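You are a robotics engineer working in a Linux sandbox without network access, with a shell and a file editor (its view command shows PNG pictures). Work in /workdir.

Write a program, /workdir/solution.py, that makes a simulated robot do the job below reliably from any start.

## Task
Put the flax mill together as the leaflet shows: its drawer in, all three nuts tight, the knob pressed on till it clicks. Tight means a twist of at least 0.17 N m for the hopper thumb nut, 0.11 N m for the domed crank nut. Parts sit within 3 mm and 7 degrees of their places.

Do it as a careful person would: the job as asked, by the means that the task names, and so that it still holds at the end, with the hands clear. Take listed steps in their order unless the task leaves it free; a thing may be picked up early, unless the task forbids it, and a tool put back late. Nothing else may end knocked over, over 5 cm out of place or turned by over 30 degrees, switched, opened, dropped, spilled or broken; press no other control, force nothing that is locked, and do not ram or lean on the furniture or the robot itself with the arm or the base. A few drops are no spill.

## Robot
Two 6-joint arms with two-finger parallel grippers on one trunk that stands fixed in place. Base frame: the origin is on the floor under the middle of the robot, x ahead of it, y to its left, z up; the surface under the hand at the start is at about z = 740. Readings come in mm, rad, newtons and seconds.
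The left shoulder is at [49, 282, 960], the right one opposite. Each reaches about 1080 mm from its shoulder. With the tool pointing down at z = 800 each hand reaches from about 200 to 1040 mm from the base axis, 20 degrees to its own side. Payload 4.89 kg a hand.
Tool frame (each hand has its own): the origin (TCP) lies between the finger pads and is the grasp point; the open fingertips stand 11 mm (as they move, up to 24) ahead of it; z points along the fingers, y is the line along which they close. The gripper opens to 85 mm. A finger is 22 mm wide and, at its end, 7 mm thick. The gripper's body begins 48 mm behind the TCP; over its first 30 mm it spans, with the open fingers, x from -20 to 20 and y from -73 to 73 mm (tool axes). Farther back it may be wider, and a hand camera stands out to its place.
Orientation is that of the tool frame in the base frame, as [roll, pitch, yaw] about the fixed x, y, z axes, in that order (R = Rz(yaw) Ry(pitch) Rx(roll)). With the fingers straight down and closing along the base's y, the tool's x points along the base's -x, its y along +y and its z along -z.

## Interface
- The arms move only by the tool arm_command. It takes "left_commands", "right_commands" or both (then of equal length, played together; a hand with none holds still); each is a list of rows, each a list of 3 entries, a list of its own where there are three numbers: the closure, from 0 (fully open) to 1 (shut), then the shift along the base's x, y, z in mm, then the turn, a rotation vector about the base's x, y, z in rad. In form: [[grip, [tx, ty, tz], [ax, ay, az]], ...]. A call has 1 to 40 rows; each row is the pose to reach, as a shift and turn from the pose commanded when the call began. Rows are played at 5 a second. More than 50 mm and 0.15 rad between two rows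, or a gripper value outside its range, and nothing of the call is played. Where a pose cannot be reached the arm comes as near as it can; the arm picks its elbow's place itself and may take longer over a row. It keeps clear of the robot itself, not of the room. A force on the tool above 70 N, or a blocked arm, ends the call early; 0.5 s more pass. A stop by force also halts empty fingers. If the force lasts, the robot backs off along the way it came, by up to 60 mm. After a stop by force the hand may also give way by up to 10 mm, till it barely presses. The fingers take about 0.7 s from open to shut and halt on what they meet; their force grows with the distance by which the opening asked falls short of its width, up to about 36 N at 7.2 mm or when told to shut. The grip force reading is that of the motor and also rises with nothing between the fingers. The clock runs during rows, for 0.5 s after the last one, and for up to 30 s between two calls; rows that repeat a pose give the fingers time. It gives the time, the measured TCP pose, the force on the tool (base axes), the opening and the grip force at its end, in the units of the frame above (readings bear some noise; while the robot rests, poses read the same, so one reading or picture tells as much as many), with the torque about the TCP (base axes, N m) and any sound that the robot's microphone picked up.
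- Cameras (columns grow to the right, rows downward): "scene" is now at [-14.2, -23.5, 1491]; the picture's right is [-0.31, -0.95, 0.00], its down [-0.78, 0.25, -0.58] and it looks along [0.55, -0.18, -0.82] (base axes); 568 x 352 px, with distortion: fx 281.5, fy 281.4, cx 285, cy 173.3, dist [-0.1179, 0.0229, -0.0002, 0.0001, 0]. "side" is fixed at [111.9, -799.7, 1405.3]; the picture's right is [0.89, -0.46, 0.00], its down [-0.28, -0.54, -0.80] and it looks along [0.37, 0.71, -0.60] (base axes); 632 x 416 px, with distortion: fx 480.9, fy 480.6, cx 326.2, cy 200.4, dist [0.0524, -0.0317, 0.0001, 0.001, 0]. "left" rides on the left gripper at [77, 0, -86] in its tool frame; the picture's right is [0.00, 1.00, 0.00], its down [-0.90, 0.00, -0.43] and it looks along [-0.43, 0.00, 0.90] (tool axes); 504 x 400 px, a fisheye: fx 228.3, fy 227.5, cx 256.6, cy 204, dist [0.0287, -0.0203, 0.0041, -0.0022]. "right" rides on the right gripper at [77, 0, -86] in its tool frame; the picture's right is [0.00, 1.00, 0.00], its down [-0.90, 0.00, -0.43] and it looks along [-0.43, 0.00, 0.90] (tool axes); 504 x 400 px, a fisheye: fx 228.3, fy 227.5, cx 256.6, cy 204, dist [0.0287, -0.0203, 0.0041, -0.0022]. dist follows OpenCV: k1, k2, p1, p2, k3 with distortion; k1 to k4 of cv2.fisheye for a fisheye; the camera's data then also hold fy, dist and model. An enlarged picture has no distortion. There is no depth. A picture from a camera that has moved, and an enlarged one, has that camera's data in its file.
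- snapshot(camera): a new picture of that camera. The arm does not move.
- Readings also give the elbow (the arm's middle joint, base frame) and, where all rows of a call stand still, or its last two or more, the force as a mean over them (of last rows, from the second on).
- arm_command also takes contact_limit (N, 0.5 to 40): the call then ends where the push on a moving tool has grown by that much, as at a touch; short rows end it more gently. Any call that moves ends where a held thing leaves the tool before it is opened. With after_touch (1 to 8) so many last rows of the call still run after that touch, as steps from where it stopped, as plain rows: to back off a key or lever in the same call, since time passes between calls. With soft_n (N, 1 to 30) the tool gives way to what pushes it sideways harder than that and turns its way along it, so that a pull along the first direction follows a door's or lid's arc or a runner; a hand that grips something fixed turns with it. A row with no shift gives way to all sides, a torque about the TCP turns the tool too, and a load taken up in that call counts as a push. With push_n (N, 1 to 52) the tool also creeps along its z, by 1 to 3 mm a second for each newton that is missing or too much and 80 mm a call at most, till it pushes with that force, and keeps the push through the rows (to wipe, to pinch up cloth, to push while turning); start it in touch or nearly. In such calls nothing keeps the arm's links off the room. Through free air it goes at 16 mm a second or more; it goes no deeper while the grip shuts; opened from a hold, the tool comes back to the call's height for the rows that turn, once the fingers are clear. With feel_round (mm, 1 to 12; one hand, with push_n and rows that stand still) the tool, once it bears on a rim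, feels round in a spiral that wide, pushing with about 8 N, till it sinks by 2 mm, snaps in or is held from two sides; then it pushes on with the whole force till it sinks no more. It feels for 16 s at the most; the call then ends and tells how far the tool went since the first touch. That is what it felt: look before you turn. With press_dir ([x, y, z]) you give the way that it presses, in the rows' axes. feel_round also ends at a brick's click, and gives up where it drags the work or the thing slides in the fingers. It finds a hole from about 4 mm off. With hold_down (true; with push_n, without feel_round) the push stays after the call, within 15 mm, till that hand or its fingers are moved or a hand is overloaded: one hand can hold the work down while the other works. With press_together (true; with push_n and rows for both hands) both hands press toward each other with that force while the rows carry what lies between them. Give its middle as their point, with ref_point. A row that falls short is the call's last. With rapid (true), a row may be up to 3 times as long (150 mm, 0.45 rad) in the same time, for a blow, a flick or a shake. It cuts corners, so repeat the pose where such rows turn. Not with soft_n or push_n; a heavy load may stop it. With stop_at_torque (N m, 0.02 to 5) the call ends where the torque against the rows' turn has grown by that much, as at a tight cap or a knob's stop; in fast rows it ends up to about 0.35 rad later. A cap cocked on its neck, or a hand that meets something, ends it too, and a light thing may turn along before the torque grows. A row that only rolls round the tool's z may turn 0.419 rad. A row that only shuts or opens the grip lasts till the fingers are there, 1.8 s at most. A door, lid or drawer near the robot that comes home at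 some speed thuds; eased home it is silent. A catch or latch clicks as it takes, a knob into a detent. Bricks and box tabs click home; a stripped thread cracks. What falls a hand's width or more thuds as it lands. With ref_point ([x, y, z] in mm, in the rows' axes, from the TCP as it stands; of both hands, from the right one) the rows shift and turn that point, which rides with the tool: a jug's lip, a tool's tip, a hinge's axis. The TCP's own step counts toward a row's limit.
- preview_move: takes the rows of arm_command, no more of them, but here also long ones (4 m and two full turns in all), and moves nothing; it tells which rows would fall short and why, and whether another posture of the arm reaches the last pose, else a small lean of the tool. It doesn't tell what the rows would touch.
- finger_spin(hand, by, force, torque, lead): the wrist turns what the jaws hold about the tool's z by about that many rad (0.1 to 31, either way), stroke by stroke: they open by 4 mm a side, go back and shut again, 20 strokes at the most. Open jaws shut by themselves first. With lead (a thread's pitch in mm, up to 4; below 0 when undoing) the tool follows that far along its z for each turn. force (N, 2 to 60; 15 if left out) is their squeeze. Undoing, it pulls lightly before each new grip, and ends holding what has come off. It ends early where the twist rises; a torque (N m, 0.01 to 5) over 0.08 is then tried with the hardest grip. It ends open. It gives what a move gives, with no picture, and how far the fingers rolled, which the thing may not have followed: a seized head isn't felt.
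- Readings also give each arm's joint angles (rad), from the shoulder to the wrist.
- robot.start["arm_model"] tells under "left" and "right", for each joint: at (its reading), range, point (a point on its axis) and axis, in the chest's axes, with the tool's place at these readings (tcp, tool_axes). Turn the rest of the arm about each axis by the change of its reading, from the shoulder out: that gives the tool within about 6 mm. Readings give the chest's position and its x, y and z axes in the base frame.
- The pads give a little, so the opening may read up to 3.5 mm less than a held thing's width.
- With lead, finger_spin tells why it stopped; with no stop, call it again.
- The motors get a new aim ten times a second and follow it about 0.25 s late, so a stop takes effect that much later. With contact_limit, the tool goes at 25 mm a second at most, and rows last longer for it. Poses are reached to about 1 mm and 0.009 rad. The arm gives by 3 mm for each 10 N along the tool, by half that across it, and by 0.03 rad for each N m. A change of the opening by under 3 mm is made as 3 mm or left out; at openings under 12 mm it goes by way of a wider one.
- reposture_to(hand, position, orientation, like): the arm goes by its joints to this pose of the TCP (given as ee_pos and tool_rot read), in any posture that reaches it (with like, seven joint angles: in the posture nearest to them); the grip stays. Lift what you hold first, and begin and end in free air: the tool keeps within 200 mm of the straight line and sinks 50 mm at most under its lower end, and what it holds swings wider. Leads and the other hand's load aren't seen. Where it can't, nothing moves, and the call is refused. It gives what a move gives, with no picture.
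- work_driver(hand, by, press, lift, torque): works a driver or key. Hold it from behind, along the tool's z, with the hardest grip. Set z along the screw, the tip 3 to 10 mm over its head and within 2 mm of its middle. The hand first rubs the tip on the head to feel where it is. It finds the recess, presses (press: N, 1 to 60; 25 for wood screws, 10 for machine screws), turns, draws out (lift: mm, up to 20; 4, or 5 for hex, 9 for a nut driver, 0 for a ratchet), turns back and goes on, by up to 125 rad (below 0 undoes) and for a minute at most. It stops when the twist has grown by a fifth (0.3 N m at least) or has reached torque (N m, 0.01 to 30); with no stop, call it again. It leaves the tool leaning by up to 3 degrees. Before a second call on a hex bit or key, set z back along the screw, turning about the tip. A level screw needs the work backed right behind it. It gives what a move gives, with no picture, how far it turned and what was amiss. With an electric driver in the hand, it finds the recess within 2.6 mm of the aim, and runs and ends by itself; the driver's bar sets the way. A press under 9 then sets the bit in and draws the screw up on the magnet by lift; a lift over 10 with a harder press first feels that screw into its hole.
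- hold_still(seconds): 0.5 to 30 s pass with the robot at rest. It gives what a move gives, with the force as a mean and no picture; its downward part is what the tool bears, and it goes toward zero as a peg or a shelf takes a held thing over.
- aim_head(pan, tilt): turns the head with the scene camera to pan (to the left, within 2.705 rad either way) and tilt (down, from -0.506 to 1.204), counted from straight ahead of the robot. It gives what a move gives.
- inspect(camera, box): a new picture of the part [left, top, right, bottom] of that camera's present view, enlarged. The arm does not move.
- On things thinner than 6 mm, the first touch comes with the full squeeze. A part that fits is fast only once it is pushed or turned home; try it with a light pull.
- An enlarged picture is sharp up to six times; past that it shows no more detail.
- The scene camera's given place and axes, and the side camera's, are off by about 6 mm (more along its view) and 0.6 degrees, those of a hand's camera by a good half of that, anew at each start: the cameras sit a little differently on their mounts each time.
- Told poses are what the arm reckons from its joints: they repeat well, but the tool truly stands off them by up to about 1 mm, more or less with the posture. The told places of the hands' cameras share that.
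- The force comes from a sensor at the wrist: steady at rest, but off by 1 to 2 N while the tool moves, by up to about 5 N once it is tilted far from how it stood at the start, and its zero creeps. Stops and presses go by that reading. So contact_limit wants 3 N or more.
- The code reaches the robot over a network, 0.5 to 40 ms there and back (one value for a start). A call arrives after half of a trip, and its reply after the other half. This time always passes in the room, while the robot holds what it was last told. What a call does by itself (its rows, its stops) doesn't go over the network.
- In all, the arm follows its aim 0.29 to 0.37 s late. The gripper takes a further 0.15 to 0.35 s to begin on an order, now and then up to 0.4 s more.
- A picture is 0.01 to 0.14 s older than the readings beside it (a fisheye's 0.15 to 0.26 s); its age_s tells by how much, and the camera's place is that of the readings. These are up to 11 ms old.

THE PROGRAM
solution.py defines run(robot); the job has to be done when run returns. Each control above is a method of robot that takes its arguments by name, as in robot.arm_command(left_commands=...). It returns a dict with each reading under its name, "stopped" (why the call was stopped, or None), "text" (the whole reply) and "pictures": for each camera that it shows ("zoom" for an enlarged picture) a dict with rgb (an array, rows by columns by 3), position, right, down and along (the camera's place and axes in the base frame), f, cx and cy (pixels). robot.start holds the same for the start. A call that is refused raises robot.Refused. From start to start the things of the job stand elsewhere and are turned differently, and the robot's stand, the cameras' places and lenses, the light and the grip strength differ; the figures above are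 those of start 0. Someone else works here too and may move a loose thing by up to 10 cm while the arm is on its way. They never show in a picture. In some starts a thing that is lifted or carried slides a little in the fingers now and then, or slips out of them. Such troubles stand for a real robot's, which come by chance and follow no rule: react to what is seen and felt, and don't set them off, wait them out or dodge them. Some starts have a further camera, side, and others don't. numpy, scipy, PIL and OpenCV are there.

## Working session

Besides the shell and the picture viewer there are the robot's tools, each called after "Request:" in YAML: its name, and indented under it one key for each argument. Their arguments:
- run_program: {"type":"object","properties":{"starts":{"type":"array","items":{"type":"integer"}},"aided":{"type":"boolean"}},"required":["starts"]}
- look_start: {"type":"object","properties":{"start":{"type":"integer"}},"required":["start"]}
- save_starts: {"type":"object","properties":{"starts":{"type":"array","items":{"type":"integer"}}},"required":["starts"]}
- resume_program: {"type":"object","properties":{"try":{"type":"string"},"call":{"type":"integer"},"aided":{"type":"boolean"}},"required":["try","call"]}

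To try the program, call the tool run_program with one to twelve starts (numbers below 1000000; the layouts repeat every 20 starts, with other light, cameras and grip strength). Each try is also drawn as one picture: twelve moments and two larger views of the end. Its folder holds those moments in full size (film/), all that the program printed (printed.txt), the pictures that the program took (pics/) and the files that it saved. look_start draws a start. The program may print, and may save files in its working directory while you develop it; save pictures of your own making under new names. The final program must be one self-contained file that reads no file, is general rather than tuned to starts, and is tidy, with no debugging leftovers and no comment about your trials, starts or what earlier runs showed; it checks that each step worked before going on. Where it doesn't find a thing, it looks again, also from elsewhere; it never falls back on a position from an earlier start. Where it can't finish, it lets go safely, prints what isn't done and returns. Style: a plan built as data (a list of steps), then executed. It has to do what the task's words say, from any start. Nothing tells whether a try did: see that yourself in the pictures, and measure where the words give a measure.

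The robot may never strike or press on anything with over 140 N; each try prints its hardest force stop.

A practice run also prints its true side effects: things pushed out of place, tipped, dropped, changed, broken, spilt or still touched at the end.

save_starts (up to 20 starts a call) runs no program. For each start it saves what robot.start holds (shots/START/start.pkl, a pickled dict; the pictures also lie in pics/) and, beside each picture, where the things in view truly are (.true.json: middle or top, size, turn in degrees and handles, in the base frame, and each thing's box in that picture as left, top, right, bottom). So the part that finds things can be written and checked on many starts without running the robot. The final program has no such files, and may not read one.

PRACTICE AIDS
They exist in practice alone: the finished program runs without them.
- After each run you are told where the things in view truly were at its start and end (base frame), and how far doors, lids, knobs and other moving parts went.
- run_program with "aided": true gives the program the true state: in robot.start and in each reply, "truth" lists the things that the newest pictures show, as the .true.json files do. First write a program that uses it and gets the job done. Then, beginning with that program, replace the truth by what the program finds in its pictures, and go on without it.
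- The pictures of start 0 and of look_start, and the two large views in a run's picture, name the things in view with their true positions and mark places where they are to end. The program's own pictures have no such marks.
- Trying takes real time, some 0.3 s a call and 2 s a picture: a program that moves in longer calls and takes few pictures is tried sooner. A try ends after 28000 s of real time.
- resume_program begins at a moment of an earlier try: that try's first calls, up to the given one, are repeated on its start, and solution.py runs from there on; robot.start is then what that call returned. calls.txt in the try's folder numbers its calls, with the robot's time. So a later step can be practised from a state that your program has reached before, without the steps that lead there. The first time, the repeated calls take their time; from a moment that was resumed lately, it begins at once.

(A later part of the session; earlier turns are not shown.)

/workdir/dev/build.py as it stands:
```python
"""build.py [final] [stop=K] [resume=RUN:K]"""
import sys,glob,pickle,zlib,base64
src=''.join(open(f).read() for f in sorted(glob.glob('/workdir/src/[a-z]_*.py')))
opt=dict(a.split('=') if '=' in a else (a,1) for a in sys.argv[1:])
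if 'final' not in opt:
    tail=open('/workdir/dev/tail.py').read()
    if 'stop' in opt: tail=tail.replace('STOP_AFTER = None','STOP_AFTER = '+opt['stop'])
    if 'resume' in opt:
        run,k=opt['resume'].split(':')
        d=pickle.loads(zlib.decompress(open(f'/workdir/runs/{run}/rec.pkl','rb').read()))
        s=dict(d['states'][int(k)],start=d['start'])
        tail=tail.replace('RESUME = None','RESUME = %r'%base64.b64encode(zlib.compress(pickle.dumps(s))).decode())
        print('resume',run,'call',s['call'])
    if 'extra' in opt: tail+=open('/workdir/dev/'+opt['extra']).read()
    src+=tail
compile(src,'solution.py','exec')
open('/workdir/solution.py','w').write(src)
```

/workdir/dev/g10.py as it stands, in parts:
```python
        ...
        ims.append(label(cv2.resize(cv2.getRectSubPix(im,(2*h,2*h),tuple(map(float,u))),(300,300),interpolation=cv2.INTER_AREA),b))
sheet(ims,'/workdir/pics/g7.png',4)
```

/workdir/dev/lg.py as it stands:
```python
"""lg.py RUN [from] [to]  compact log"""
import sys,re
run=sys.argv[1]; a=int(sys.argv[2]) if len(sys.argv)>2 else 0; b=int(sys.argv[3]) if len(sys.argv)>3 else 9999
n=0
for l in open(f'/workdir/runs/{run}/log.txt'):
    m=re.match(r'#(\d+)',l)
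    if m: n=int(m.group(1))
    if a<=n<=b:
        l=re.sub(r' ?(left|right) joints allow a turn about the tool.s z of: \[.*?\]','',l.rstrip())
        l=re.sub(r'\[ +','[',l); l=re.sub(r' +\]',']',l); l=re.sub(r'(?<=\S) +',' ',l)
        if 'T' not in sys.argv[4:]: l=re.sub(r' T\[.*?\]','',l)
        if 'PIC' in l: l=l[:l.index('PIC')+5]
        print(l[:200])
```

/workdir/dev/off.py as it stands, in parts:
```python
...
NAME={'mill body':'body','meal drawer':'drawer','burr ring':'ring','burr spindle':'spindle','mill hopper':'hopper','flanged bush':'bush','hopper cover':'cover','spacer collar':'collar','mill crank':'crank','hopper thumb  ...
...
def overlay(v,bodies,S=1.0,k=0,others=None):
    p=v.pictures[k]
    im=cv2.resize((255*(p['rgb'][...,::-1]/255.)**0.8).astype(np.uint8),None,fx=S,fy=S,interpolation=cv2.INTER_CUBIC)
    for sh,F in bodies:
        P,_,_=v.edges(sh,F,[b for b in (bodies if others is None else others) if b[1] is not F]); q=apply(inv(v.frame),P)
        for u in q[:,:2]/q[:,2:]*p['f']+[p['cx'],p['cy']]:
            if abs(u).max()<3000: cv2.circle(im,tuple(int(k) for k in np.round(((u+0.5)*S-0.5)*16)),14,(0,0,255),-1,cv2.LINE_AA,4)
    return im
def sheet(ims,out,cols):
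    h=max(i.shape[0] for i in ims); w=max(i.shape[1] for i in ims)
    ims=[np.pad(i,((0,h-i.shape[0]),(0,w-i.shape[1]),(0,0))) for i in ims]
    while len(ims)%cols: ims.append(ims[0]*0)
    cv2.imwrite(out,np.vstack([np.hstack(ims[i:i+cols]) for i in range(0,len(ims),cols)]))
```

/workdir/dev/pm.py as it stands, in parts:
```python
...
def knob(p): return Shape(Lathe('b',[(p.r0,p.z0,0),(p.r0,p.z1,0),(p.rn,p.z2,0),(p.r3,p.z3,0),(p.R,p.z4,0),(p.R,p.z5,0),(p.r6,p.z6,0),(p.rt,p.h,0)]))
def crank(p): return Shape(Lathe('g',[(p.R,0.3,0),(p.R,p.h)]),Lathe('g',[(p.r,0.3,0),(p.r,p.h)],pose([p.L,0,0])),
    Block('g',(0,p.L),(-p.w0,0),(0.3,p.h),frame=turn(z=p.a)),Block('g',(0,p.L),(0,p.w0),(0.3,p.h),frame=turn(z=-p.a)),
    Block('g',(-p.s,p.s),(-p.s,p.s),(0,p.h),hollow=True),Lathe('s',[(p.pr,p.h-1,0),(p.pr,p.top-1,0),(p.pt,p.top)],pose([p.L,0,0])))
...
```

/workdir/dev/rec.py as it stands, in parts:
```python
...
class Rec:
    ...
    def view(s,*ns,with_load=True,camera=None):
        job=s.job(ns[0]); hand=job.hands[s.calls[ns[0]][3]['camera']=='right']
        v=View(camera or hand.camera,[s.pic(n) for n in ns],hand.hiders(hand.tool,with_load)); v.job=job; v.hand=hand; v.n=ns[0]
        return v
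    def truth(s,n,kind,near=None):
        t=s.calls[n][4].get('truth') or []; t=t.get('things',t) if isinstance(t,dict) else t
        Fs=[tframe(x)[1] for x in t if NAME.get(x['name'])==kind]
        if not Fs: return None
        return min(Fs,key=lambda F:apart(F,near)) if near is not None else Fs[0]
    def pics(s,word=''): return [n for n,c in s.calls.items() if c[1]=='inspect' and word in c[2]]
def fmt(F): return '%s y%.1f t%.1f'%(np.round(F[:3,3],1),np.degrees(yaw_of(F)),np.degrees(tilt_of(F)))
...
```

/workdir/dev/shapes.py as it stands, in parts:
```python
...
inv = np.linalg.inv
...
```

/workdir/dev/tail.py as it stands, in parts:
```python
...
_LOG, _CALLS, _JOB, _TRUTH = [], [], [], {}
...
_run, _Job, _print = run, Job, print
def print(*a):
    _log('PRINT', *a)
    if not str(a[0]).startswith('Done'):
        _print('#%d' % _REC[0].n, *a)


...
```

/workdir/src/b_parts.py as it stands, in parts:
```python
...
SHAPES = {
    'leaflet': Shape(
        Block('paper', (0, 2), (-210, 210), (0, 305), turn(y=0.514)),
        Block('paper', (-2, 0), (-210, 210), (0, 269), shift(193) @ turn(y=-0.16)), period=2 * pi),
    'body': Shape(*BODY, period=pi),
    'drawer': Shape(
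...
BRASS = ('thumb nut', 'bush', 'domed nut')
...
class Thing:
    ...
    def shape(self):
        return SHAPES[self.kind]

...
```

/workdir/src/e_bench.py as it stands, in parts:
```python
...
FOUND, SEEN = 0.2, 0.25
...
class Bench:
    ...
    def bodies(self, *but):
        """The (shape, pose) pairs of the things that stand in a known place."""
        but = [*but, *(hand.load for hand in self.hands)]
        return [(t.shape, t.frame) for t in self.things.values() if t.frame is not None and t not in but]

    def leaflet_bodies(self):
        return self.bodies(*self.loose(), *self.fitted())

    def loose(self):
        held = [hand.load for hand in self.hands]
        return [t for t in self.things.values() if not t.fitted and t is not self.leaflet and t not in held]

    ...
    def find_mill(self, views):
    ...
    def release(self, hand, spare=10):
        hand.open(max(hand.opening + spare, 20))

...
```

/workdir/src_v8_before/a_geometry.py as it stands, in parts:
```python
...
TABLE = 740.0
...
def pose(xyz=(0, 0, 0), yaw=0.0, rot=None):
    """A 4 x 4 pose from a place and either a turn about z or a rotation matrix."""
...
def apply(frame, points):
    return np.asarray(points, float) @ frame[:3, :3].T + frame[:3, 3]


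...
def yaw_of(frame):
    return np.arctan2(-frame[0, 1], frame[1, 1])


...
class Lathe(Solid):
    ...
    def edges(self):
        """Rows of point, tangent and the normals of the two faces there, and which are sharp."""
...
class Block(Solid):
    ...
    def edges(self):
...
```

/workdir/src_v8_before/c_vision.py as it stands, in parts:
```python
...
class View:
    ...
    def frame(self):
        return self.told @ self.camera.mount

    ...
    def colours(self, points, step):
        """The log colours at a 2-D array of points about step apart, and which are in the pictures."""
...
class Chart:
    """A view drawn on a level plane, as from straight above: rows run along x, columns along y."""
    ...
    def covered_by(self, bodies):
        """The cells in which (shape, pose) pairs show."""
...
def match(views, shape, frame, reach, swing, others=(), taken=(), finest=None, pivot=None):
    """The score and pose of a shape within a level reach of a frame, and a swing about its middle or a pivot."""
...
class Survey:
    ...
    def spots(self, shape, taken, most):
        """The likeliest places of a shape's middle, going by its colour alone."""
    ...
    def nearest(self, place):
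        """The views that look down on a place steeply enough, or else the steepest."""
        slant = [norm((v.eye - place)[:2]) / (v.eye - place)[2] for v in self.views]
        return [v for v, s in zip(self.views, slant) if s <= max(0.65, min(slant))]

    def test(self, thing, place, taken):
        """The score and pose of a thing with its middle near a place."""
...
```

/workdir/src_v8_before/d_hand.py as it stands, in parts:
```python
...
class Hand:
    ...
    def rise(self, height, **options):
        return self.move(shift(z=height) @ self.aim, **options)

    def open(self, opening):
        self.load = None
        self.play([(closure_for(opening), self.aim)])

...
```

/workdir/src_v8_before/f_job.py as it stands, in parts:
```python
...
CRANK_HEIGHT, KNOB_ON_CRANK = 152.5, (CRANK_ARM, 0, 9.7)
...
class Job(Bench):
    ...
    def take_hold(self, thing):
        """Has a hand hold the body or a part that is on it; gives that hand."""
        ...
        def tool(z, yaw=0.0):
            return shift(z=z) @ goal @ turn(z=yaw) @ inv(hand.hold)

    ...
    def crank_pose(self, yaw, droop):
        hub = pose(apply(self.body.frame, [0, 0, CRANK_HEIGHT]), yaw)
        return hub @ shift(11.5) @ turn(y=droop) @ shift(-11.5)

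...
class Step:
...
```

```bash
cd /workdir/dev; python3 lg.py 032_start51 490 600 T | cut -c1-230 | head -120
```

```text
#490 t852 tighten_on_crank L2 [483.6 161. 957.6] y-34 o36.9 F[-0.5 0.8 -0.8] T[-0.06 -0.1 -0.08] contact=15
PRINT Done: tighten the domed nut.
STEP 16 set the knob on its pin
#492 t856 park>travel L12 [400.1 499.8 1090.1] y-0 o36.9 F[0.4 0.4 -0.4] T[-0.07 0.06 0.04]
#495 t862 pick>travel R26 [436. -317.3 959.3] y0 o42.1 F[-0.8 0. 0.] T[0. -0.11 -0.02]
#496 t862 pick>sight PIC r
      match knob 0.61 moved [-1.2 -0.4 0.]
   = sight True knob [415.1 -318.4 740.] y-0.0 t0.0 ERR [0.1 -0.4 -0.] y0.0 tt0
#499 t864 pick>travel R9 [414.7 -318.2 803.5] y0 o42.1 F[-0.6 -0.1 -0.2] T[0.01 -0.09 -0.01]
#500 t864 pick>sight PIC r
      match knob 0.55 moved [0. -0.2 0.]
   = sight True knob [415.1 -318.6 740.] y-0.0 t0.0 ERR [0.1 -0.6 -0.] y0.0 tt0
#502 t867 pick>grab R4 [415.4 -318.2 777.7] y0 o42.1 F[-0.7 -0.2 0.7] T[0.03 -0.11 -0.01] contact=5
#503 t868 pick>grab>open R1 [415.3 -318.2 777.7] y0 o28.1 F[-0.9 0. 0.7] T[0. -0.13 -0.01]
#504 t868 pick>look_at_load PIC r
      match knob 0.42 moved [-0.4 0.4 0.]
   = pick True score 0.42 knob [414.4 -318.2 740.] y0.1 t0.0 ERR [-0.6 -0.2 -0.] y0.0 tt0 HOLD [0.3 0.2 21.7]
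#506 t874 inspect_host>travel R23 [526.3 132.8 972.6] y47 o28.1 F[-0.7 -0.1 0.1] T[0.01 -0.12 -0.02]
#507 t874 inspect_host>sight_mill PIC r
      match mill 0.26 moved [0. -0.5 0.]
      match mill 0.27 moved [-0.6 -0.5 0.]
   = sight_mill body [586.3 90.7 740.] y76.5 t0.0 ERR [0.3 0.7 -0.] y0.5 tt0
#508 t874 cpu5 inspect_host PIC r
      match crank 0.32 moved [-0.5 0.8 0.]
   = inspect_host crank [585.8 91.5 893.2] y138.3 t3.4 ERR [2.6 -0.9 6.2] y0.3 tt4
#510 t881 lower R6 [531.7 140.9 960.7] y47 o28.1 F[-1.1 -0.6 -0.1] T[0.09 -0.16 0.]
#511 t881 lower>sight_load>look_at_load PIC r
   = sight_load slid [1.4 41.] knob [532.4 141.1 922.4] y46.4 t2.4 ERR [0.4 0.1 -0.6] y0.0 tt0 HOLD [-0.2 -0.1 21.7]
#513 t884 lower R4 [531.3 141.5 935.5] y46 o27.6 F[-0.9 0.8 3.4] T[-0.16 -0.18 -0.02] contact=5
PRINT Done: set the knob on its pin.
STEP 17 swing the crank to where the leaflet shows it
#514 t888 swing_crank R11 [604. 164.1 936.2] y47 o27.6 F[-1.1 -0.6 0.6] T[0.08 -0.17 -0.01] contact=10
#515 t890 swing_crank>release>open R1 [604.1 164.1 936.2] y47 o37.7 F[-0.7 -0.3 0.4] T[0.06 -0.11 0.01]
PRINT Done: swing the crank to where the leaflet shows it.
STEP 18 press the knob till it clicks
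#517 t891 press_knob>press_on>travel R4 [603.9 162.7 971.8] y47 o37.7 F[-1.5 -0.1 -0.2] T[0. -0.24 -0.02]
#518 t893 press_knob>press_on>open R1 [603.9 162.7 971.8] y47 o0.0 F[-1.3 0. -0.2] T[0. -0.19 -0.02]
#520 t895 press_knob>press_on R1 [604.3 163.3 951.9] y47 o0.0 F[-1. 0.4 1.3] T[0.01 -0.16 -0.01] contact=3 STOP 1 (right): TOUCH
#522 t896 press_knob>press_on R1 [603.7 163.3 951.7] y47 o0.0 F[-0.8 0.2 1.9] T[0.06 -0.17 -0.01] contact=30
#524 t896 press_knob>press_on R1 [603.8 163.9 950.6] y47 o0.0 F[-0.7 0.6 4.1] T[0.09 -0.16 -0.02] contact=30
#526 t897 press_knob>press_on R1 [603.9 163.7 950.1] y47 o0.0 F[-0.6 1.8 5.7] T[0.12 -0.15 -0.02] contact=30
#528 t898 press_knob>press_on R1 [603.9 163.8 949.7] y47 o0.0 F[-0.3 3. 7.1] T[0.06 -0.14 -0.02] contact=30
#530 t899 press_knob>press_on R1 [604. 164.4 948.6] y47 o0.0 F[-1.2 0.9 8.2] T[0.1 -0.21 -0.01] contact=30
#532 t900 press_knob>press_on R1 [604. 164.4 948.2] y47 o0.0 F[-1. 2.2 9.2] T[0.11 -0.23 -0.01] contact=30
#534 t901 press_knob>press_on R1 [604.3 164.8 947.4] y47 o0.0 F[-1. 2.3 11.] T[0.08 -0.21 -0.01] contact=30
#536 t902 press_knob>press_on R1 [604.4 165.1 946.9] y47 o0.0 F[-0.7 2.8 12.2] T[0.05 -0.19 -0.02] contact=30
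#538 t903 press_knob>press_on R1 [604.2 165.3 946.3] y47 o0.0 F[0.1 4.6 14.4] T[0.09 -0.26 0.] contact=30
#540 t904 press_knob>press_on R1 [604.5 165.4 945.9] y47 o0.0 F[-0.4 4.2 15.7] T[0.1 -0.18 -0.01] contact=30
#542 t905 press_knob>press_on R1 [604.4 165.6 945.3] y47 o0.0 F[-0.1 4.6 17.7] T[0.06 -0.2 0.] contact=30
#544 t906 press_knob>press_on R1 [604.6 165.9 944.8] y47 o0.0 F[-0.2 4.2 19.5] T[0.04 -0.18 -0.01] contact=30
#546 t906 press_knob>press_on R1 [605. 167.1 944.2] y47 o0.0 F[-1. 7.6 20.8] T[-0.02 -0.26 -0.06] contact=30
#548 t908 press_knob>press_on R1 [604.8 167.5 943.8] y47 o0.0 F[0. 7.1 22.7] T[0. -0.27 0.01] contact=30
#550 t908 press_knob>press_on R1 [604.8 167.4 943.4] y47 o0.0 F[-0.3 6.5 24.4] T[0. -0.29 0.01] contact=30
#552 t909 press_knob>press_on R1 [604.9 167.8 943.] y47 o0.0 F[-0.5 6.2 26.5] T[-0.05 -0.29 0.01] contact=30
#554 t910 press_knob>press_on R1 [604.8 168.3 942.6] y47 o0.0 F[-0.4 6.1 28.3] T[-0.04 -0.27 0.] contact=30
#556 t911 press_knob>press_on R1 [604.9 168.6 942.1] y47 o0.0 F[-0.7 5.9 31.5] T[-0.06 -0.24 0.] contact=30
#558 t912 press_knob>press_on R1 [604.7 168.2 941.9] y46 o0.0 F[-0.6 7.8 33.8] T[-0.02 -0.27 -0.03] contact=30
#560 t913 press_knob>press_on R1 [604.8 168.6 941.5] y46 o0.0 F[-1. 5.3 34.8] T[-0.04 -0.22 -0.03] contact=30
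#562 t914 press_knob>press_on R1 [604.9 168.5 941.4] y46 o0.0 F[-1. 7.2 36.9] T[-0.04 -0.23 -0.06] contact=30
#564 t915 press_knob>press_on R1 [604.9 168.8 941.2] y47 o0.0 F[0.6 7.6 38.7] T[-0.05 -0.25 0.04] contact=30
#566 t916 press_knob>press_on R1 [605.1 169. 940.8] y46 o0.0 F[-0.9 7.2 41.9] T[-0.09 -0.22 -0.03] contact=30
#567 t921 press_knob>press_on R22 [603.6 167.6 945.6] y47 o0.0 F[-0.1 4.8 11.5] T[0. -0.22 0.02]
PRINT Trying to press the knob till it clicks: the knob did not click.
#569 t922 start_afresh>let_go L1 [400.2 499.9 1090.2] y-0 o36.9 F[0.4 0.1 -0.7] T[0. 0.05 0.03] contact=30
#571 t923 start_afresh>let_go>come_up>travel L1 [400.2 499.9 1090.2] y-0 o36.9 F[0.4 0.1 -0.6] T[0. 0.03 0.03]
#573 t924 start_afresh>let_go R1 [603.7 165.3 959.3] y47 o0.0 F[-0.8 -0.2 -0.4] T[0.03 -0.13 -0.02] contact=30
#575 t925 start_afresh>let_go>come_up>travel R1 [603.6 166.1 970.9] y47 o0.0 F[-1.3 -0.3 0.2] T[0.04 -0.2 -0.02]
#577 t929 start_afresh>overlook R16 [519.9 -240.6 1190.6] y0 o85.3 F[-2.1 -0.8 0.2] T[0.11 -0.3 -0.03]
#579 t932 start_afresh>overlook L13 [519.7 239.7 1189.9] y-0 o85.3 F[0.4 0.6 -0.8] T[-0.07 0.05 0.04]
#580 t932 start_afresh>overlook PIC l
#581 t932 start_afresh>overlook PIC l
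#582 t932 start_afresh>overlook PIC l
#583 t932 start_afresh>overlook PIC l
#584 t932 start_afresh>overlook PIC r
#585 t932 start_afresh>overlook PIC r
#586 t932 start_afresh>overlook PIC r
#587 t932 start_afresh>overlook PIC r
#589 t935 start_afresh>overlook L9 [659.5 149.5 1189.8] y-0 o85.3 F[0.5 0.9 -0.4] T[-0.12 0.06 0.04]
#591 t938 start_afresh>overlook R9 [659.3 -149.5 1189.8] y0 o85.3 F[-1.2 0.6 -0.8] T[-0.09 -0.18 -0.02]
#592 t938 start_afresh>overlook PIC l
#593 t938 start_afresh>overlook PIC l
#594 t938 start_afresh>overlook PIC l
#595 t938 start_afresh>overlook PIC l
#596 t938 start_afresh>overlook PIC r
#597 t938 start_afresh>overlook PIC r
#598 t938 start_afresh>overlook PIC r
#599 t938 start_afresh>overlook PIC r
   = find_mill True MB 265
   = look_round
        leaflet [819.2 61.1 740.] y5.2 t0.0 ERR [3.3 1.5 0.] y0.2 tt0
        body [585.1 90.7 740.] y76.5 t0.0 ERR [-0.9 1.7 -0.] y0.5 tt0
        drawer [635.7 78.5 752.] y76.5 t0.0 ERR [-1.4 1.3 -0.] y0.5 tt0
        hopper [585.1 90.7 820.] y76.8 t0.0 ERR [-0.9 0.7 -0.] y0.8 tt0
        cover [585.3 90.2 872.] y31.5 t0.0 ERR [-0.7 0.2 0.] y0.0 tt0
        crank [585.1 90.7 893.2] y76.5 t3.4 ERR [-1. -2.9 11.2] y-0.5 tt8
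        ring [585.1 90.7 808.] y76.6 t0.0 ERR [-0.9 1.7 -0.] y0.6 tt0
        spindle [583.8 91.5 808.] y57.9 t0.1 ERR [-2.2 1.5 -1.] y-20.1 tt2
        knob [602. 161.1 898.6] y46.5 t3.4 ERR [-0. -2.9 7.6] y0.0 tt8
        collar [585. 90.6 882.] y-103.3 t0.0 ERR [-1. -0.4 1.] y0.0 tt8
        thumb nut [570.9 26.9 825.5] y-144.1 t0.2 ERR [0.9 1.9 -0.5] y0.0 tt0
        bush [585.3 90.2 861.] y47.1 t0.0 ERR [-0.7 0.2 0.] y0.0 tt2
        domed nut [584.6 91.5 902.5] y67.0 t0.2 ERR [-1.4 -0.5 -0.5] y0.0 tt2
        thumb nut [601.7 156.1 825.9] y-145.1 t0.3 ERR [-0.3 2.1 -0.1] y0.0 tt0
STEP 18 press the knob till it clicks
```

```bash
cd /workdir/runs; for d in 020_* 027_* 032_*; do echo -n "$d: "; grep -a -i -E "snap|click" $d/log.txt | grep -v -E "STEP|PRINT" | head -2 | sed -E 's/ T\[[^]]*\]//; s/press_knob>press_on//' | cut -c1-150 | tr '\n' '|'; echo; done; cd ../dev; python3 fin.py 032
```

```text
020_start0: 
020_start13: 
020_start17: 
020_start19: 
020_start2: 
020_start4: 
020_start5: 
020_start7: 
020_start8: 
020_start9: 
027_start19: #477 t984 >rise L1 [288.9 189.8 942.2] y0 o0.0 F[-11.3   2.3  29.8] contact=30 heard: snap|
027_start20: #435 t1006 >rise R1 [551.  -41.1 944.4] y37 o0.0 F[-2.5  8.8 19.9] contact=30 heard: snap|
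027_start21: #490 t969 >rise R1 [583.4  41.2 944.6] y61 o0.0 F[ 8.  -3.6 15.4] contact=30 heard: snap|
027_start22: #676 t1511 >rise L1 [ 523.7 -120.   944.8] y-42 o0.0 F[ 0.7 -4.8 14. ] contact=30 heard: snap|
027_start24: #370 t795 >rise R1 [ 423.9 -191.2  943.9] y20 o0.0 F[-6.  -0.9 18. ] contact=30 heard: snap|
027_start25: #547 t1156 >rise R1 [235.8 -29.6 944.9] y60 o0.0 F[-9.6  5.3 26.4] contact=30 heard: snap|
027_start26: #359 t799 >rise R1 [613.8 -70.5 943.2] y42 o0.0 F[ 4.9  1.7 22.8] contact=30 heard: snap|
027_start28: #505 t1088 >rise R1 [ 479.3 -121.5  944.7] y167 o0.0 F[  0.4 -10.8  24. ] contact=30 heard: snap|
027_start30: #388 t858 >rise L1 [607.3   9.4 944.8] y-36 o0.0 F[ 3.4  3.6 15.2] contact=30 heard: snap|
027_start9: #447 t1003 >rise L1 [708.6 -90.9 943.5] y-162 o0.0 F[ 0.3 -7.9 20. ] contact=30 heard: snap|
032_start43: 
032_start51: 
032_start52: #554 t959  R1 [400.9  30.4 943.9] y50 o0.0 F[-5.2 -2.7 21.5] contact=30 heard: snap|
032_start53: #778 t1194  R1 [492.1   4.7 945.1] y42 o0.0 F[-6.5 -2.4 19.4] contact=30 heard: snap|
032_start54: #506 t850  R1 [496.6  77.7 943.6] y54 o0.0 F[ 5.8  0.8 18.4] contact=30 heard: snap|
032_start55: #746 t1116  R1 [ 597.  -104.2  944.3] y26 o0.0 F[ 4.4 -3.3 15. ] contact=30 heard: snap|
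032_start56: #456 t780  L1 [ 552.6 -201.4  944.3] y-43 o0.0 F[ 2.3 -6.3 17.6] contact=30 heard: snap|
032_start57: #502 t804  R1 [574.2  33.2 944.8] y33 o0.0 F[-0.4  5.6 16.1] contact=30 heard: snap|
032_start58: #452 t749  R1 [623.4 -71.1 944.9] y45 o0.0 F[ 4.7 -5.2 15. ] contact=30 heard: snap|
032_start43 collar [ 254  -21 -142] t0; crank [ 342 -158 -152] t0 y-177; domed nut [ 171  -13 -162] t0; knob [ 168   48 -162] t0
032_start51 collar [ 2  0 -1] t8; crank [  4   1 -10] t8 y5; domed nut [2 0 1] t2; knob [  4   7 -10] t8
032_start52 collar [ 1  0 -1] t4; crank [ 3  0 -6] t4 y-1; knob [ 2 -1 -6] t4
032_start53 collar [ 0  1 -1] t3; crank [ 2  0 -4] t3 y-0; knob [ 2  0 -4] t3
032_start54 collar [ 1  1 -1] t4; crank [ 3  1 -6] t5 y0; domed nut [2 2 0] t2; knob [ 3  0 -8] t5
032_start55 collar [ 1  1 -1] t5; crank [ 3  2 -6] t5 y0; domed nut [1 2 0] t1; knob [ 2  2 -8] t5
032_start56 collar [ 2  2 -1] t4; crank [ 3  1 -6] t4 y3; domed nut [2 2 0] t1; knob [ 2  5 -6] t4
032_start57 collar [ 0  0 -1] t4; crank [ 2  0 -6] t5 y-2; knob [ 2 -2 -6] t5
032_start58 collar [ 1  1 -1] t4; crank [ 2  1 -6] t4 y-1; knob [ 2  0 -6] t4grep: 020_start5/log.txt: No such file or directory
```

```bash
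cd /workdir/dev; cat > h1.py <<'EOF'
from rec import *
r=Rec(sys.argv[1])
for n,c in r.calls.items():
    if c[4].get('heard'): print(n,c[1],c[2],c[4]['heard'])
print([ (n,list(c[4].keys())) for n,c in r.calls.items() if c[1]=='preview_move'][0])
print([ (n,[k for k in c[4].keys() if not k.startswith(('left','right'))]) for n,c in r.calls.items() if c[1]=='inspect'][0])
def show(n):
    t=r.calls[n][4].get('truth') or []; t=t.get('things',t) if isinstance(t,dict) else t
    print(n,[(x['name'],x['centre'],x['foot_top_z'],x.get('tilt')) for x in t if x['name'] in('crank knob','mill crank')])
for n in map(int,sys.argv[2:]): show(n)
EOF
python3 h1.py 032_start51 511 513 514 515 517 520 530 540 550 560 566 567 575 593; python3 h1.py 032_start52 550 552 554 555 572| cut -c1-300; ls ../runs/032_start51; grep -a -i -E "heard|snap" ../runs/032_start51/calls.txt | head
```

```text
(1, ['stopped', 'every row is in reach', 'truth', 'pictures'])
(5, ['stopped', '1.85 times; it has an f, cx and cy of its own', 'truth', 'pictures'])
511 [('mill crank', [557.0, 116.0, 903.0], [887.0, 919.0], 4), ('crank knob', [532.0, 141.0, 939.0], [923.0, 955.0], 0)]
513 [('mill crank', [557.0, 116.0, 902.0], [886.0, 919.0], 5), ('crank knob', [531.0, 141.0, 914.0], [897.0, 931.0], 2)]
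514 [('mill crank', [594.0, 127.0, 903.0], [887.0, 919.0], 4), ('crank knob', [603.0, 162.0, 915.0], [897.0, 932.0], 6)]
515 [('mill crank', [594.0, 127.0, 903.0], [887.0, 919.0], 4), ('crank knob', [602.0, 162.0, 914.0], [897.0, 932.0], 4)]
517 [('mill crank', [594.0, 127.0, 903.0], [887.0, 919.0], 4), ('crank knob', [602.0, 162.0, 914.0], [897.0, 932.0], 4)]
520 [('mill crank', [594.0, 127.0, 901.0], [882.0, 920.0], 8), ('crank knob', [602.0, 163.0, 911.0], [893.0, 928.0], 5)]
530 [('mill crank', [594.0, 128.0, 900.0], [879.0, 921.0], 11), ('crank knob', [602.0, 164.0, 907.0], [889.0, 925.0], 6)]
540 [('mill crank', [594.0, 128.0, 899.0], [877.0, 921.0], 13), ('crank knob', [603.0, 164.0, 905.0], [886.0, 923.0], 8)]
550 [('mill crank', [594.0, 129.0, 898.0], [875.0, 921.0], 14), ('crank knob', [603.0, 165.0, 902.0], [883.0, 921.0], 13)]
560 [('mill crank', [594.0, 129.0, 897.0], [873.0, 922.0], 16), ('crank knob', [603.0, 166.0, 900.0], [880.0, 920.0], 15)]
566 [('mill crank', [594.0, 129.0, 897.0], [872.0, 922.0], 16), ('crank knob', [603.0, 166.0, 899.0], [880.0, 919.0], 16)]
567 [('mill crank', [594.0, 128.0, 899.0], [877.0, 921.0], 13), ('crank knob', [602.0, 165.0, 904.0], [885.0, 923.0], 12)]
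575 [('mill crank', [594.0, 128.0, 901.0], [882.0, 920.0], 8), ('crank knob', [602.0, 164.0, 909.0], [891.0, 927.0], 8)]
593 [('mill crank', [594.0, 128.0, 901.0], [882.0, 920.0], 8), ('crank knob', [602.0, 164.0, 909.0], [891.0, 927.0], 8)]
554 arm_command press_knob>press_on snap
(1, ['stopped', 'every row is in reach', 'truth', 'pictures'])
(5, ['stopped', '1.85 times; it has an f, cx and cy of its own', 'truth', 'pictures'])
550 [('mill crank', [436.0, 43.0, 899.0], [876.0, 921.0], 13), ('crank knob', [401.0, 31.0, 904.0], [886.0, 922.0], 8)]
552 [('mill crank', [436.0, 42.0, 899.0], [876.0, 921.0], 13), ('crank knob', [401.0, 31.0, 904.0], [886.0, 922.0], 8)]
554 [('mill crank', [436.0, 43.0, 898.0], [876.0, 921.0], 14), ('crank knob', [400.0, 31.0, 903.0], [884.0, 922.0], 12)]
555 [('mill crank', [436.0, 43.0, 901.0], [883.0, 920.0], 8), ('crank knob', [402.0, 30.0, 909.0], [891.0, 927.0], 8)]
572 [('mill crank', [437.0, 43.0, 903.0], [887.0, 919.0], 4), ('crank knob', [403.0, 31.0, 913.0], [896.0, 931.0], 4)]
calls.txt
film
film.png
log.txt
pics
printed.txt
rec.pkl
solution.py
```

```bash
cd /workdir/dev; python3 h1.py 032_start51 540 541 542 543 544 545 546 547 548 549 550 | cut -c1-200; sed -n '540,550p' ../runs/032_start51/calls.txt | cut -c1-250; python3 - <<'EOF'
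from rec import *
r=Rec('032_start51')
for n in (544,545,546,547,548): print(n,{k:v for k,v in r.calls[n][4].items() if k not in('truth','pictures') and not k.startswith(('left','chest','head ','right_j','right_e'))})
EOF
```

```text
(1, ['stopped', 'every row is in reach', 'truth', 'pictures'])
(5, ['stopped', '1.85 times; it has an f, cx and cy of its own', 'truth', 'pictures'])
540 [('mill crank', [594.0, 128.0, 899.0], [877.0, 921.0], 13), ('crank knob', [603.0, 164.0, 905.0], [886.0, 923.0], 8)]
541 [('mill crank', [594.0, 128.0, 899.0], [877.0, 921.0], 13), ('crank knob', [603.0, 164.0, 905.0], [886.0, 923.0], 8)]
542 [('mill crank', [594.0, 128.0, 899.0], [876.0, 921.0], 13), ('crank knob', [603.0, 164.0, 904.0], [886.0, 922.0], 8)]
543 [('mill crank', [594.0, 128.0, 899.0], [876.0, 921.0], 13), ('crank knob', [603.0, 164.0, 904.0], [886.0, 922.0], 8)]
544 [('mill crank', [594.0, 128.0, 898.0], [875.0, 921.0], 14), ('crank knob', [603.0, 164.0, 903.0], [885.0, 922.0], 9)]
545 [('mill crank', [594.0, 128.0, 898.0], [875.0, 921.0], 14), ('crank knob', [603.0, 164.0, 903.0], [885.0, 922.0], 9)]
546 [('mill crank', [594.0, 128.0, 898.0], [875.0, 921.0], 14), ('crank knob', [603.0, 165.0, 903.0], [884.0, 922.0], 12)]
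547 [('mill crank', [594.0, 128.0, 898.0], [875.0, 921.0], 14), ('crank knob', [603.0, 165.0, 903.0], [883.0, 922.0], 12)]
548 [('mill crank', [594.0, 129.0, 898.0], [875.0, 921.0], 14), ('crank knob', [603.0, 165.0, 902.0], [883.0, 921.0], 13)]
549 [('mill crank', [594.0, 129.0, 898.0], [875.0, 921.0], 14), ('crank knob', [603.0, 165.0, 902.0], [883.0, 921.0], 13)]
550 [('mill crank', [594.0, 129.0, 898.0], [875.0, 921.0], 14), ('crank knob', [603.0, 165.0, 902.0], [883.0, 921.0], 13)]
540 903.8 s arm_command
541 903.8 s preview_move
542 904.7 s arm_command
543 904.7 s preview_move
544 905.6 s arm_command
545 905.7 s preview_move
546 906.5 s arm_command
547 906.6 s preview_move
548 907.5 s arm_command
549 907.5 s preview_move
550 908.4 s arm_command
544 {'stopped': None, 'clock': 905.6, 'right_tool_rot': [-3.14, 0.009, -2.33], 'right_ft_force': [-0.2, 4.2, 19.5], 'right_torque': [0.04, -0.18, -0.01], 'right_opening': 0.0, 'right_grasp_force': 15.8, "right joints allow a turn about the tool's z of": [3.142, -2.793]}
545 {'stopped': None, 'every row is in reach': ''}
546 {'stopped': None, 'clock': 906.5, 'right_tool_rot': [3.141, 0.012, -2.33], 'right_ft_force': [-1.0, 7.6, 20.8], 'right_torque': [-0.02, -0.26, -0.06], 'right_opening': 0.0, 'right_grasp_force': 15.8, "right joints allow a turn about the tool's z of": [3.142, -2.793]}
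547 {'stopped': None, 'every row is in reach': ''}
548 {'stopped': None, 'clock': 907.5, 'right_tool_rot': [-3.14, 0.014, -2.328], 'right_ft_force': [0.0, 7.1, 22.7], 'right_torque': [0.0, -0.27, 0.01], 'right_opening': 0.0, 'right_grasp_force': 16.4, "right joints allow a turn about the tool's z of": [3.142, -2.793]}
```

```bash
cd /workdir; cat > solution.py <<'EOF'
def run(robot):
    print('start', robot.start.get('heard'))
    r = robot.arm_command(right_commands=[[1, [0, 0, 0], [0, 0, 0]]])
    print('arm', r.get('heard'), r['right_ft_force'])
    r = robot.arm_command(right_commands=[[1, [0, 0, -1.5], [0, 0, 0]]], contact_limit=30)
    print('arm', r.get('heard'), r['right_ft_force'])
EOF
```

```text
(no output)
```

Request:
resume_program:
  try: "032_start51"
  call: 546

```text
start 51: the program ran to its end; ended at 908 s after 2 calls; force stops 0; side effects: mill knob is still touched; picture: runs/033_start51/film.png
truly, at the start (base frame, mm): mill body middle [589.0, 89.0, 789.0], turned 76.0 degrees; burr ring middle [506.0, -81.0, 751.0], turned -93.0 degrees; burr spindle middle [695.0, 12.0, 792.0], turned 123.0 degrees; mill hopper middle [703.0, 349.0, 766.0], turned -137.0 degrees; flanged bush middle [705.0, -84.0, 751.0], turned 92.0 degrees; hopper cover middle [481.0, -188.0, 744.0], turned -154.0 degrees; spacer collar middle [646.0, 214.0, 745.0], turned 19.0 degrees; mill crank middle [741.0, -307.0, 752.0], turned -68.0 degrees; meal drawer middle [464.0, 267.0, 761.0], turned 15.0 degrees; hopper thumb nut middle [442.0, -85.0, 747.0], turned -153.0 degrees; hopper thumb nut middle [447.0, 74.0, 747.0], turned 22.0 degrees; domed crank nut middle [584.0, -231.0, 749.0], turned 174.0 degrees; crank knob middle [415.0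, -318.0, 756.0], turned 116.0 degrees; leaflet middle [912.0, 68.0, 873.0], turned -85.0 degrees
truly, at the end (base frame, mm): mill body middle [586.0, 90.0, 789.0], turned 76.0 degrees; burr ring middle [586.0, 89.0, 819.0], turned -104.0 degrees; burr spindle middle [586.0, 91.0, 863.0], turned 77.0 degrees; mill hopper middle [586.0, 90.0, 846.0], turned -103.0 degrees; flanged bush middle [586.0, 91.0, 872.0], turned 108.0 degrees; hopper cover middle [586.0, 90.0, 876.0], turned -137.0 degrees; spacer collar middle [586.0, 92.0, 889.0], turned 2.0 degrees; mill crank middle [594.0, 129.0, 898.0], turned 77.0 degrees; meal drawer middle [606.0, 85.0, 773.0], turned 76.0 degrees; hopper thumb nut middle [602.0, 154.0, 833.0], turned -156.0 degrees; hopper thumb nut middle [570.0, 25.0, 833.0], turned -65.0 degrees; domed crank nut middle [586.0, 93.0, 914.0], turned -74.0 degrees; crank knob middle [603.0, 165.0, 902.0], turned 163.0 degrees; leaflet middle [912.0, 68.0, 873.0], turned -85.0 degrees
start None
arm None [-0.2, 7.2, 21.2]
arm None [0.3, 6.6, 22.3]
```

```bash
cd /workdir/dev; python3 - <<'EOF'
from rec import *
r=Rec('032_start51')
kw=r.calls[546][3]; print(kw)
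open('/workdir/solution.py','w').write('''def run(robot):
    kw = %r
    kw['right_commands'] = kw['right_commands'] * 4
    r = robot.arm_command(**kw)
    print('arm', r.get('heard'), r['right_ft_force'])
    for k in range(4):
        r = robot.arm_command(right_commands=[[1, [0, 0.3, -1.5], [0, 0, 0]]] * 4, contact_limit=30)
        print('arm', r.get('heard'), r['right_ft_force'])
''' % kw)
EOF
```

```text
{'right_commands': [[1.0, [0.025935965029816543, 0.06902418266051313, -1.5], [0.0, 4.336808689942021e-19, 0.0]]], 'contact_limit': 30}
```

Request:
resume_program:
  try: "032_start51"
  call: 545

```text
start 51: the program ran to its end; ended at 913 s after 5 calls; force stops 0; side effects: mill knob is still touched; picture: runs/034_start51/film.png
truly, at the start (base frame, mm): mill body middle [589.0, 89.0, 789.0], turned 76.0 degrees; burr ring middle [506.0, -81.0, 751.0], turned -93.0 degrees; burr spindle middle [695.0, 12.0, 792.0], turned 123.0 degrees; mill hopper middle [703.0, 349.0, 766.0], turned -137.0 degrees; flanged bush middle [705.0, -84.0, 751.0], turned 92.0 degrees; hopper cover middle [481.0, -188.0, 744.0], turned -154.0 degrees; spacer collar middle [646.0, 214.0, 745.0], turned 19.0 degrees; mill crank middle [741.0, -307.0, 752.0], turned -68.0 degrees; meal drawer middle [464.0, 267.0, 761.0], turned 15.0 degrees; hopper thumb nut middle [442.0, -85.0, 747.0], turned -153.0 degrees; hopper thumb nut middle [447.0, 74.0, 747.0], turned 22.0 degrees; domed crank nut middle [584.0, -231.0, 749.0], turned 174.0 degrees; crank knob middle [415.0, -318.0, 756.0], turned 116.0 degrees; leaflet middle [912.0, 68.0, 873.0], turned -85.0 degrees
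truly, at the end (base frame, mm): mill body middle [586.0, 90.0, 789.0], turned 76.0 degrees; burr ring middle [586.0, 89.0, 819.0], turned -104.0 degrees; burr spindle middle [586.0, 91.0, 863.0], turned 77.0 degrees; mill hopper middle [586.0, 90.0, 846.0], turned -103.0 degrees; flanged bush middle [586.0, 91.0, 872.0], turned 109.0 degrees; hopper cover middle [586.0, 90.0, 876.0], turned -137.0 degrees; spacer collar middle [586.0, 92.0, 889.0], turned 2.0 degrees; mill crank middle [594.0, 129.0, 898.0], turned 77.0 degrees; meal drawer middle [606.0, 85.0, 773.0], turned 76.0 degrees; hopper thumb nut middle [602.0, 154.0, 833.0], turned -156.0 degrees; hopper thumb nut middle [570.0, 25.0, 833.0], turned -65.0 degrees; domed crank nut middle [586.0, 93.0, 914.0], turned -74.0 degrees; crank knob middle [603.0, 165.0, 901.0], turned 164.0 degrees; leaflet middle [912.0, 68.0, 873.0], turned -85.0 degrees
arm None [-0.1, 7.0, 21.3]
arm None [0.2, 6.9, 22.4]
arm None [0.1, 6.3, 24.3]
arm None [-0.1, 6.1, 26.2]
arm None [-0.4, 5.8, 28.4]
```

```bash
cd /workdir/dev; cat > x_pull.py <<'EOF'

def pull(job):
    for h in job.hands:
        h.aim = h.tool
    job.crank.frame = job.crank_pose(yaw_of(job.crank.frame), 0.14)
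    job.knob.frame = job.crank.frame @ pose(KNOB_ON_CRANK)
    job.knob.frame = pose(job.knob.frame[:3, 3])
    hand = job.take_hold(job.knob)
    for k in range(9):
        hand.rise(2, contact_limit=5, rest=2)
        t = _CALLS[-1][4]['truth']
        _print(hand.tool[2, 3].round(1), hand.force, [(x['name'][:9], x['centre'][2], x.get('tilt')) for x in t if x['name'] in ('crank knob', 'mill crank', 'burr spindle')])
    hand.rise(-14, contact_limit=5)
    job.release(hand)
    hand.rise(40)


PLAN = PLAN[:18] + [Step('pull', pull)]
ATTEMPTS = 1
EOF
python3 build.py resume=032_start51:18 extra=x_pull.py
```

```text
resume 032_start51 call 515
```

Request:
resume_program:
  try: "032_start51"
  call: 575
  aided: true

```text
start 51: the program ran to its end; ended at 957 s after 34 calls; force stops 0; side effects: none; picture: runs/035_start51/film.png
truly, at the start (base frame, mm): mill body middle [589.0, 89.0, 789.0], turned 76.0 degrees; burr ring middle [506.0, -81.0, 751.0], turned -93.0 degrees; burr spindle middle [695.0, 12.0, 792.0], turned 123.0 degrees; mill hopper middle [703.0, 349.0, 766.0], turned -137.0 degrees; flanged bush middle [705.0, -84.0, 751.0], turned 92.0 degrees; hopper cover middle [481.0, -188.0, 744.0], turned -154.0 degrees; spacer collar middle [646.0, 214.0, 745.0], turned 19.0 degrees; mill crank middle [741.0, -307.0, 752.0], turned -68.0 degrees; meal drawer middle [464.0, 267.0, 761.0], turned 15.0 degrees; hopper thumb nut middle [442.0, -85.0, 747.0], turned -153.0 degrees; hopper thumb nut middle [447.0, 74.0, 747.0], turned 22.0 degrees; domed crank nut middle [584.0, -231.0, 749.0], turned 174.0 degrees; crank knob middle [415.0, -318.0, 756.0], turned 116.0 degrees; leaflet middle [912.0, 68.0, 873.0], turned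 -85.0 degrees
truly, at the end (base frame, mm): mill body middle [586.0, 89.0, 789.0], turned 76.0 degrees; mill hopper middle [586.0, 90.0, 846.0], turned -104.0 degrees; hopper cover middle [586.0, 90.0, 876.0], turned -137.0 degrees; spacer collar middle [586.0, 90.0, 887.0], turned 1.0 degrees; mill crank middle [593.0, 128.0, 903.0], turned 80.0 degrees; meal drawer middle [606.0, 85.0, 773.0], turned 76.0 degrees; hopper thumb nut middle [602.0, 154.0, 833.0], turned -156.0 degrees; hopper thumb nut middle [570.0, 25.0, 833.0], turned -65.0 degrees; domed crank nut middle [586.0, 91.0, 911.0], turned -70.0 degrees; crank knob middle [600.0, 163.0, 914.0], turned 166.0 degrees; leaflet middle [912.0, 68.0, 873.0], turned -85.0 degrees
933.2 [ 0.3  0.2 -1.7] [('mill cran', 902.0, 5), ('crank kno', 912.0, 6)]
934.8 [ 0.2 -0.1 -2. ] [('mill cran', 903.0, 4), ('crank kno', 913.0, 4)]
936.8 [ 0.   0.  -1.9] [('mill cran', 904.0, 3), ('crank kno', 915.0, 3)]
939.1 [-0.1 -0.9 -3. ] [('mill cran', 905.0, 3), ('crank kno', 917.0, 3)]
940.1 [-0.2 -1.4 -3.5] [('mill cran', 906.0, 3), ('crank kno', 918.0, 3)]
942.0 [-0.2 -3.4 -5. ] [('mill cran', 907.0, 4), ('crank kno', 920.0, 4)]
943.7 [-0.3 -3.8 -5. ] [('mill cran', 908.0, 4), ('crank kno', 922.0, 4)]
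946.1 [-0.4 -3.7 -5.3] [('mill cran', 910.0, 5), ('crank kno', 924.0, 5)]
947.9 [-0.2 -3.3 -4.9] [('mill cran', 911.0, 5), ('crank kno', 926.0, 5)]
last step 18 calls 549 clock 957.0 MB 154
```

```bash
cd /workdir/dev; cat g9.py; cat > g11.py <<'EOF'
"""g11.py RUN first last name: survey candidates for a thing"""
from rec import *
r=Rec(sys.argv[1]); ns=[n for n in r.pics('overlook') if int(sys.argv[2])<=n<=int(sys.argv[3])]
vs=[r.view(*ns[k:k+4]) for k in range(0,len(ns),4)]
job=vs[-1].job
for v in vs: v.camera=job.hands[v.hand.side=='right'].camera
t=job.things[sys.argv[4]]; print(t.fallen,t.frame is None)
tr=[x for n in ns for x in r.calls[n][4]['truth'] if NAME.get(x['name'])==t.kind]; print({(tuple(x['centre']),x.get('tilt')) for x in tr})
job.find_mill(vs)
for o in job.loose():
    if o.frame is not None:
        s=match(job.survey.nearest(o.middle),o.shape,o.frame,4,0.05,job.bodies(o))[0]
        if s<SEEN or o is t: print('known',o.kind,'%.2f'%s); o.frame=None
for spot in job.survey.spots(SHAPES['bush'] if t.kind in BRASS else t.shape,job.bodies(),12):
    s,F=job.survey.test(t,spot,job.bodies()); print(spot[:2].round(),'%.2f'%s,fmt(F),len(job.survey.nearest(spot)))
EOF
python3 g11.py 032_start43 473 495 collar
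```

```text
"""survey after a drop: rank of the true spot"""
from rec import *
import re
from multiprocessing import Pool
def drops(runs):
    for d in sorted(glob.glob('/workdir/runs/0*')):
        if os.path.basename(d)[:3] not in runs: continue
        n=0
        for l in open(d+'/log.txt'):
            if l.startswith('#'): n=int(l.split()[0][1:])
            m=re.search(r'PRINT DROPPED (.*)|PRINT.*the (.*?) has left the fingers',l)
            if m: yield os.path.basename(d),n,m.group(1) or m.group(2)
def load(run,first):
    r=Rec(run); ns=[n for n in r.pics('overlook') if n>first][:16]; job=r.job(ns[0])
    views=[r.view(*ns[k:k+4],camera=job.hands[r.calls[ns[k]][3]['camera']=='right'].camera) for k in range(0,16,4)]
    return r,ns,job,views
def one(c):
    run,first,kind=c; r,ns,job,views=load(run,first)
    t=next(t for t in job.loose() if t.kind==kind and t.frame is None)
    job.find_mill(views); job.missed=[]
    tr=[x for n in ns for x in (r.calls[n][4].get('truth') or []) if NAME.get(x['name'])==kind]
    if not tr: return '%s:%d %s no truth'%(run[:3]+run[9:],first,kind)
    twin=[o for o in job.things.values() if o.kind==kind and o is not t and o.frame is not None]
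    tr=max(tr,key=lambda x:min([norm(x['centre']-o.middle) for o in twin]+[99]))
    log=[]; test=job.survey.test
    def spy(th,place,taken):
        s,F=test(th,place,taken)
        if th is t: log.append((s,norm(apply(F,th.shape.middle)-tr['centre']),np.degrees(tilt_of(F))))
        return s,F
    job.survey.test=spy; t0=time.time()
    job.find_parts()
    good=max([x[0] for x in log if x[1]<25]+[0]); bad=max([x[0] for x in log if x[1]>=25]+[0])
    return '%s:%d %s t%d true %.2f false %.2f %s %ds'%(run[:3]+run[9:],first,kind,tr['tilt'],good,bad,'' if good>max(bad,FOUND) else 'MISSED %s'%tr['centre'],time.time()-t0)
if __name__=='__main__':
    cs=[c for c in drops(sys.argv[1].split(',')) if len(sys.argv)<3 or c[2] in sys.argv[2:]]
    with Pool(2) as p: R=p.map(one,cs,1)
    print(' | '.join(R))
True True
{((526.0, -315.0, 745.0), 0)}
[ 518. -323.] 0.58 [ 526.  -315.3  740. ] y-0.0 t0.0 2
[ 526. -313.] 0.61 [ 525.6 -315.3  740. ] y-0.0 t0.0 2
[ 531. -301.] 0.62 [ 525.6 -315.2  740. ] y-0.0 t0.0 2
[ 527. -163.] 0.29 [ 541.7 -161.3  753.2] y78.3 t90.0 3
[512. -15.] 0.29 [531.  -25.9 753.2] y160.8 t90.0 4
[ 601. -169.] 0.29 [ 588.1 -167.9  753.2] y83.7 t90.0 3
[857. 139.] 0.74 [868.8 128.4 753.2] y94.3 t90.0 1
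[ 575. -166.] 0.29 [ 581.3 -146.9  753.2] y-95.4 t90.0 3
[521.   9.] 0.25 [536.   -5.6 753.2] y155.6 t90.0 4
[497. -71.] 0.22 [510.5 -76.1 753.2] y-176.1 t90.0 4
[ 557. -163.] 0.32 [ 555.9 -163.2  753.2] y80.5 t90.0 3
[491. -59.] 0.22 [509.3 -75.3 753.2] y177.1 t90.0 4
```

```bash
cd /workdir/dev; cat >> g11.py <<'EOF'
if len(sys.argv)>5:
    spot=np.array([float(sys.argv[5]),float(sys.argv[6]),745]); s,F=job.survey.test(t,spot,job.bodies()); ims=[]
    for v in job.survey.nearest(spot):
        print(v.eye,len(v.edges(t.shape,F,[])[0]),len(t.shape.edges(apply(inv(F),v.eye))[0]))
        for k,p in enumerate(v.pictures):
            q=apply(inv(v.frame),spot); u=q[:2]/q[2]*p['f']+[p['cx'],p['cy']]
            if (u>0).all() and (u<p['rgb'].shape[1::-1]).all():
                ims.append(cv2.resize(cv2.getRectSubPix(overlay(v,[(t.shape,F)],k=k),(200,200),tuple(map(float,u))),(400,400)))
    sheet(ims,'/workdir/pics/g7.png',len(ims))
EOF
python3 g11.py 032_start43 473 495 collar 857 139 | tail -2
```

```text
[491. -59.] 0.22 [509.3 -75.3 753.2] y177.1 t90.0 4
[ 579.45  151.22 1281.84] 106 197
```

View /workdir/pics/g7.png

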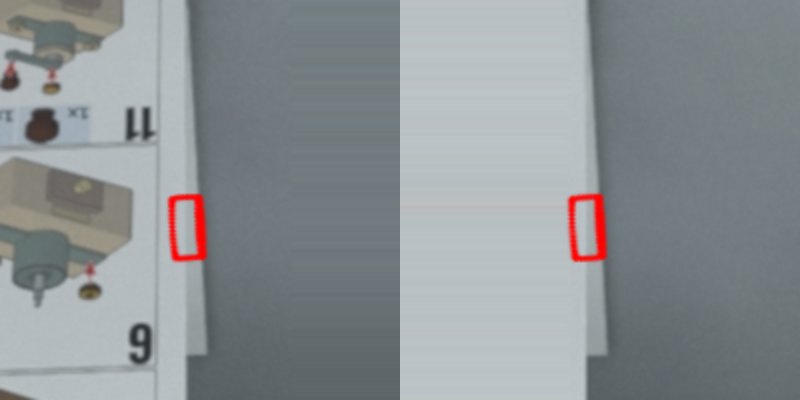

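```bash
cd /workdir/dev; cat > g12.py <<'EOF'
from rec import *
r=Rec('032_start43'); ns=[n for n in r.pics('overlook') if 473<=n<=495]
vs=[r.view(*ns[k:k+4]) for k in range(0,len(ns),4)]
job=vs[-1].job
for v in vs: v.camera=job.hands[v.hand.side=='right'].camera
job.find_mill(vs); print(fmt(job.leaflet.frame), fmt(r.truth(ns[-1],'leaflet')))
print([x for x in r.calls[ns[-1]][4]['truth'] if x['name']=='leaflet'])
ims=[]
for v in vs[2:]:
    ch=Chart(v,[700,-420],[1100,300],TABLE,1.0); col=v.colours(ch.places,1.0)[0]; im=np.clip(np.exp(col)-12,0,255)[...,::-1].astype(np.uint8).copy()
    m=ch.covered_by(job.leaflet_bodies()).astype(np.uint8); im[(m-cv2.erode(m,np.ones((3,3))))>0]=(0,0,255); ims.append(im[::-1,::-1].copy())
sheet(ims,'/workdir/pics/g7.png',1)
EOF
python3 g12.py
```

```text
[756.9 -76.9 740. ] y2.6 t0.0 [753.6 -77.1 740. ] y3.0 t0.0
[{'name': 'leaflet', 'centre': [850.0, -72.0, 873.0], 'size': [420.0, 193.0, 265.0], 'yaw': -87.0, 'tilt': 0, 'foot_top_z': [740.0, 1005.0]}]
```

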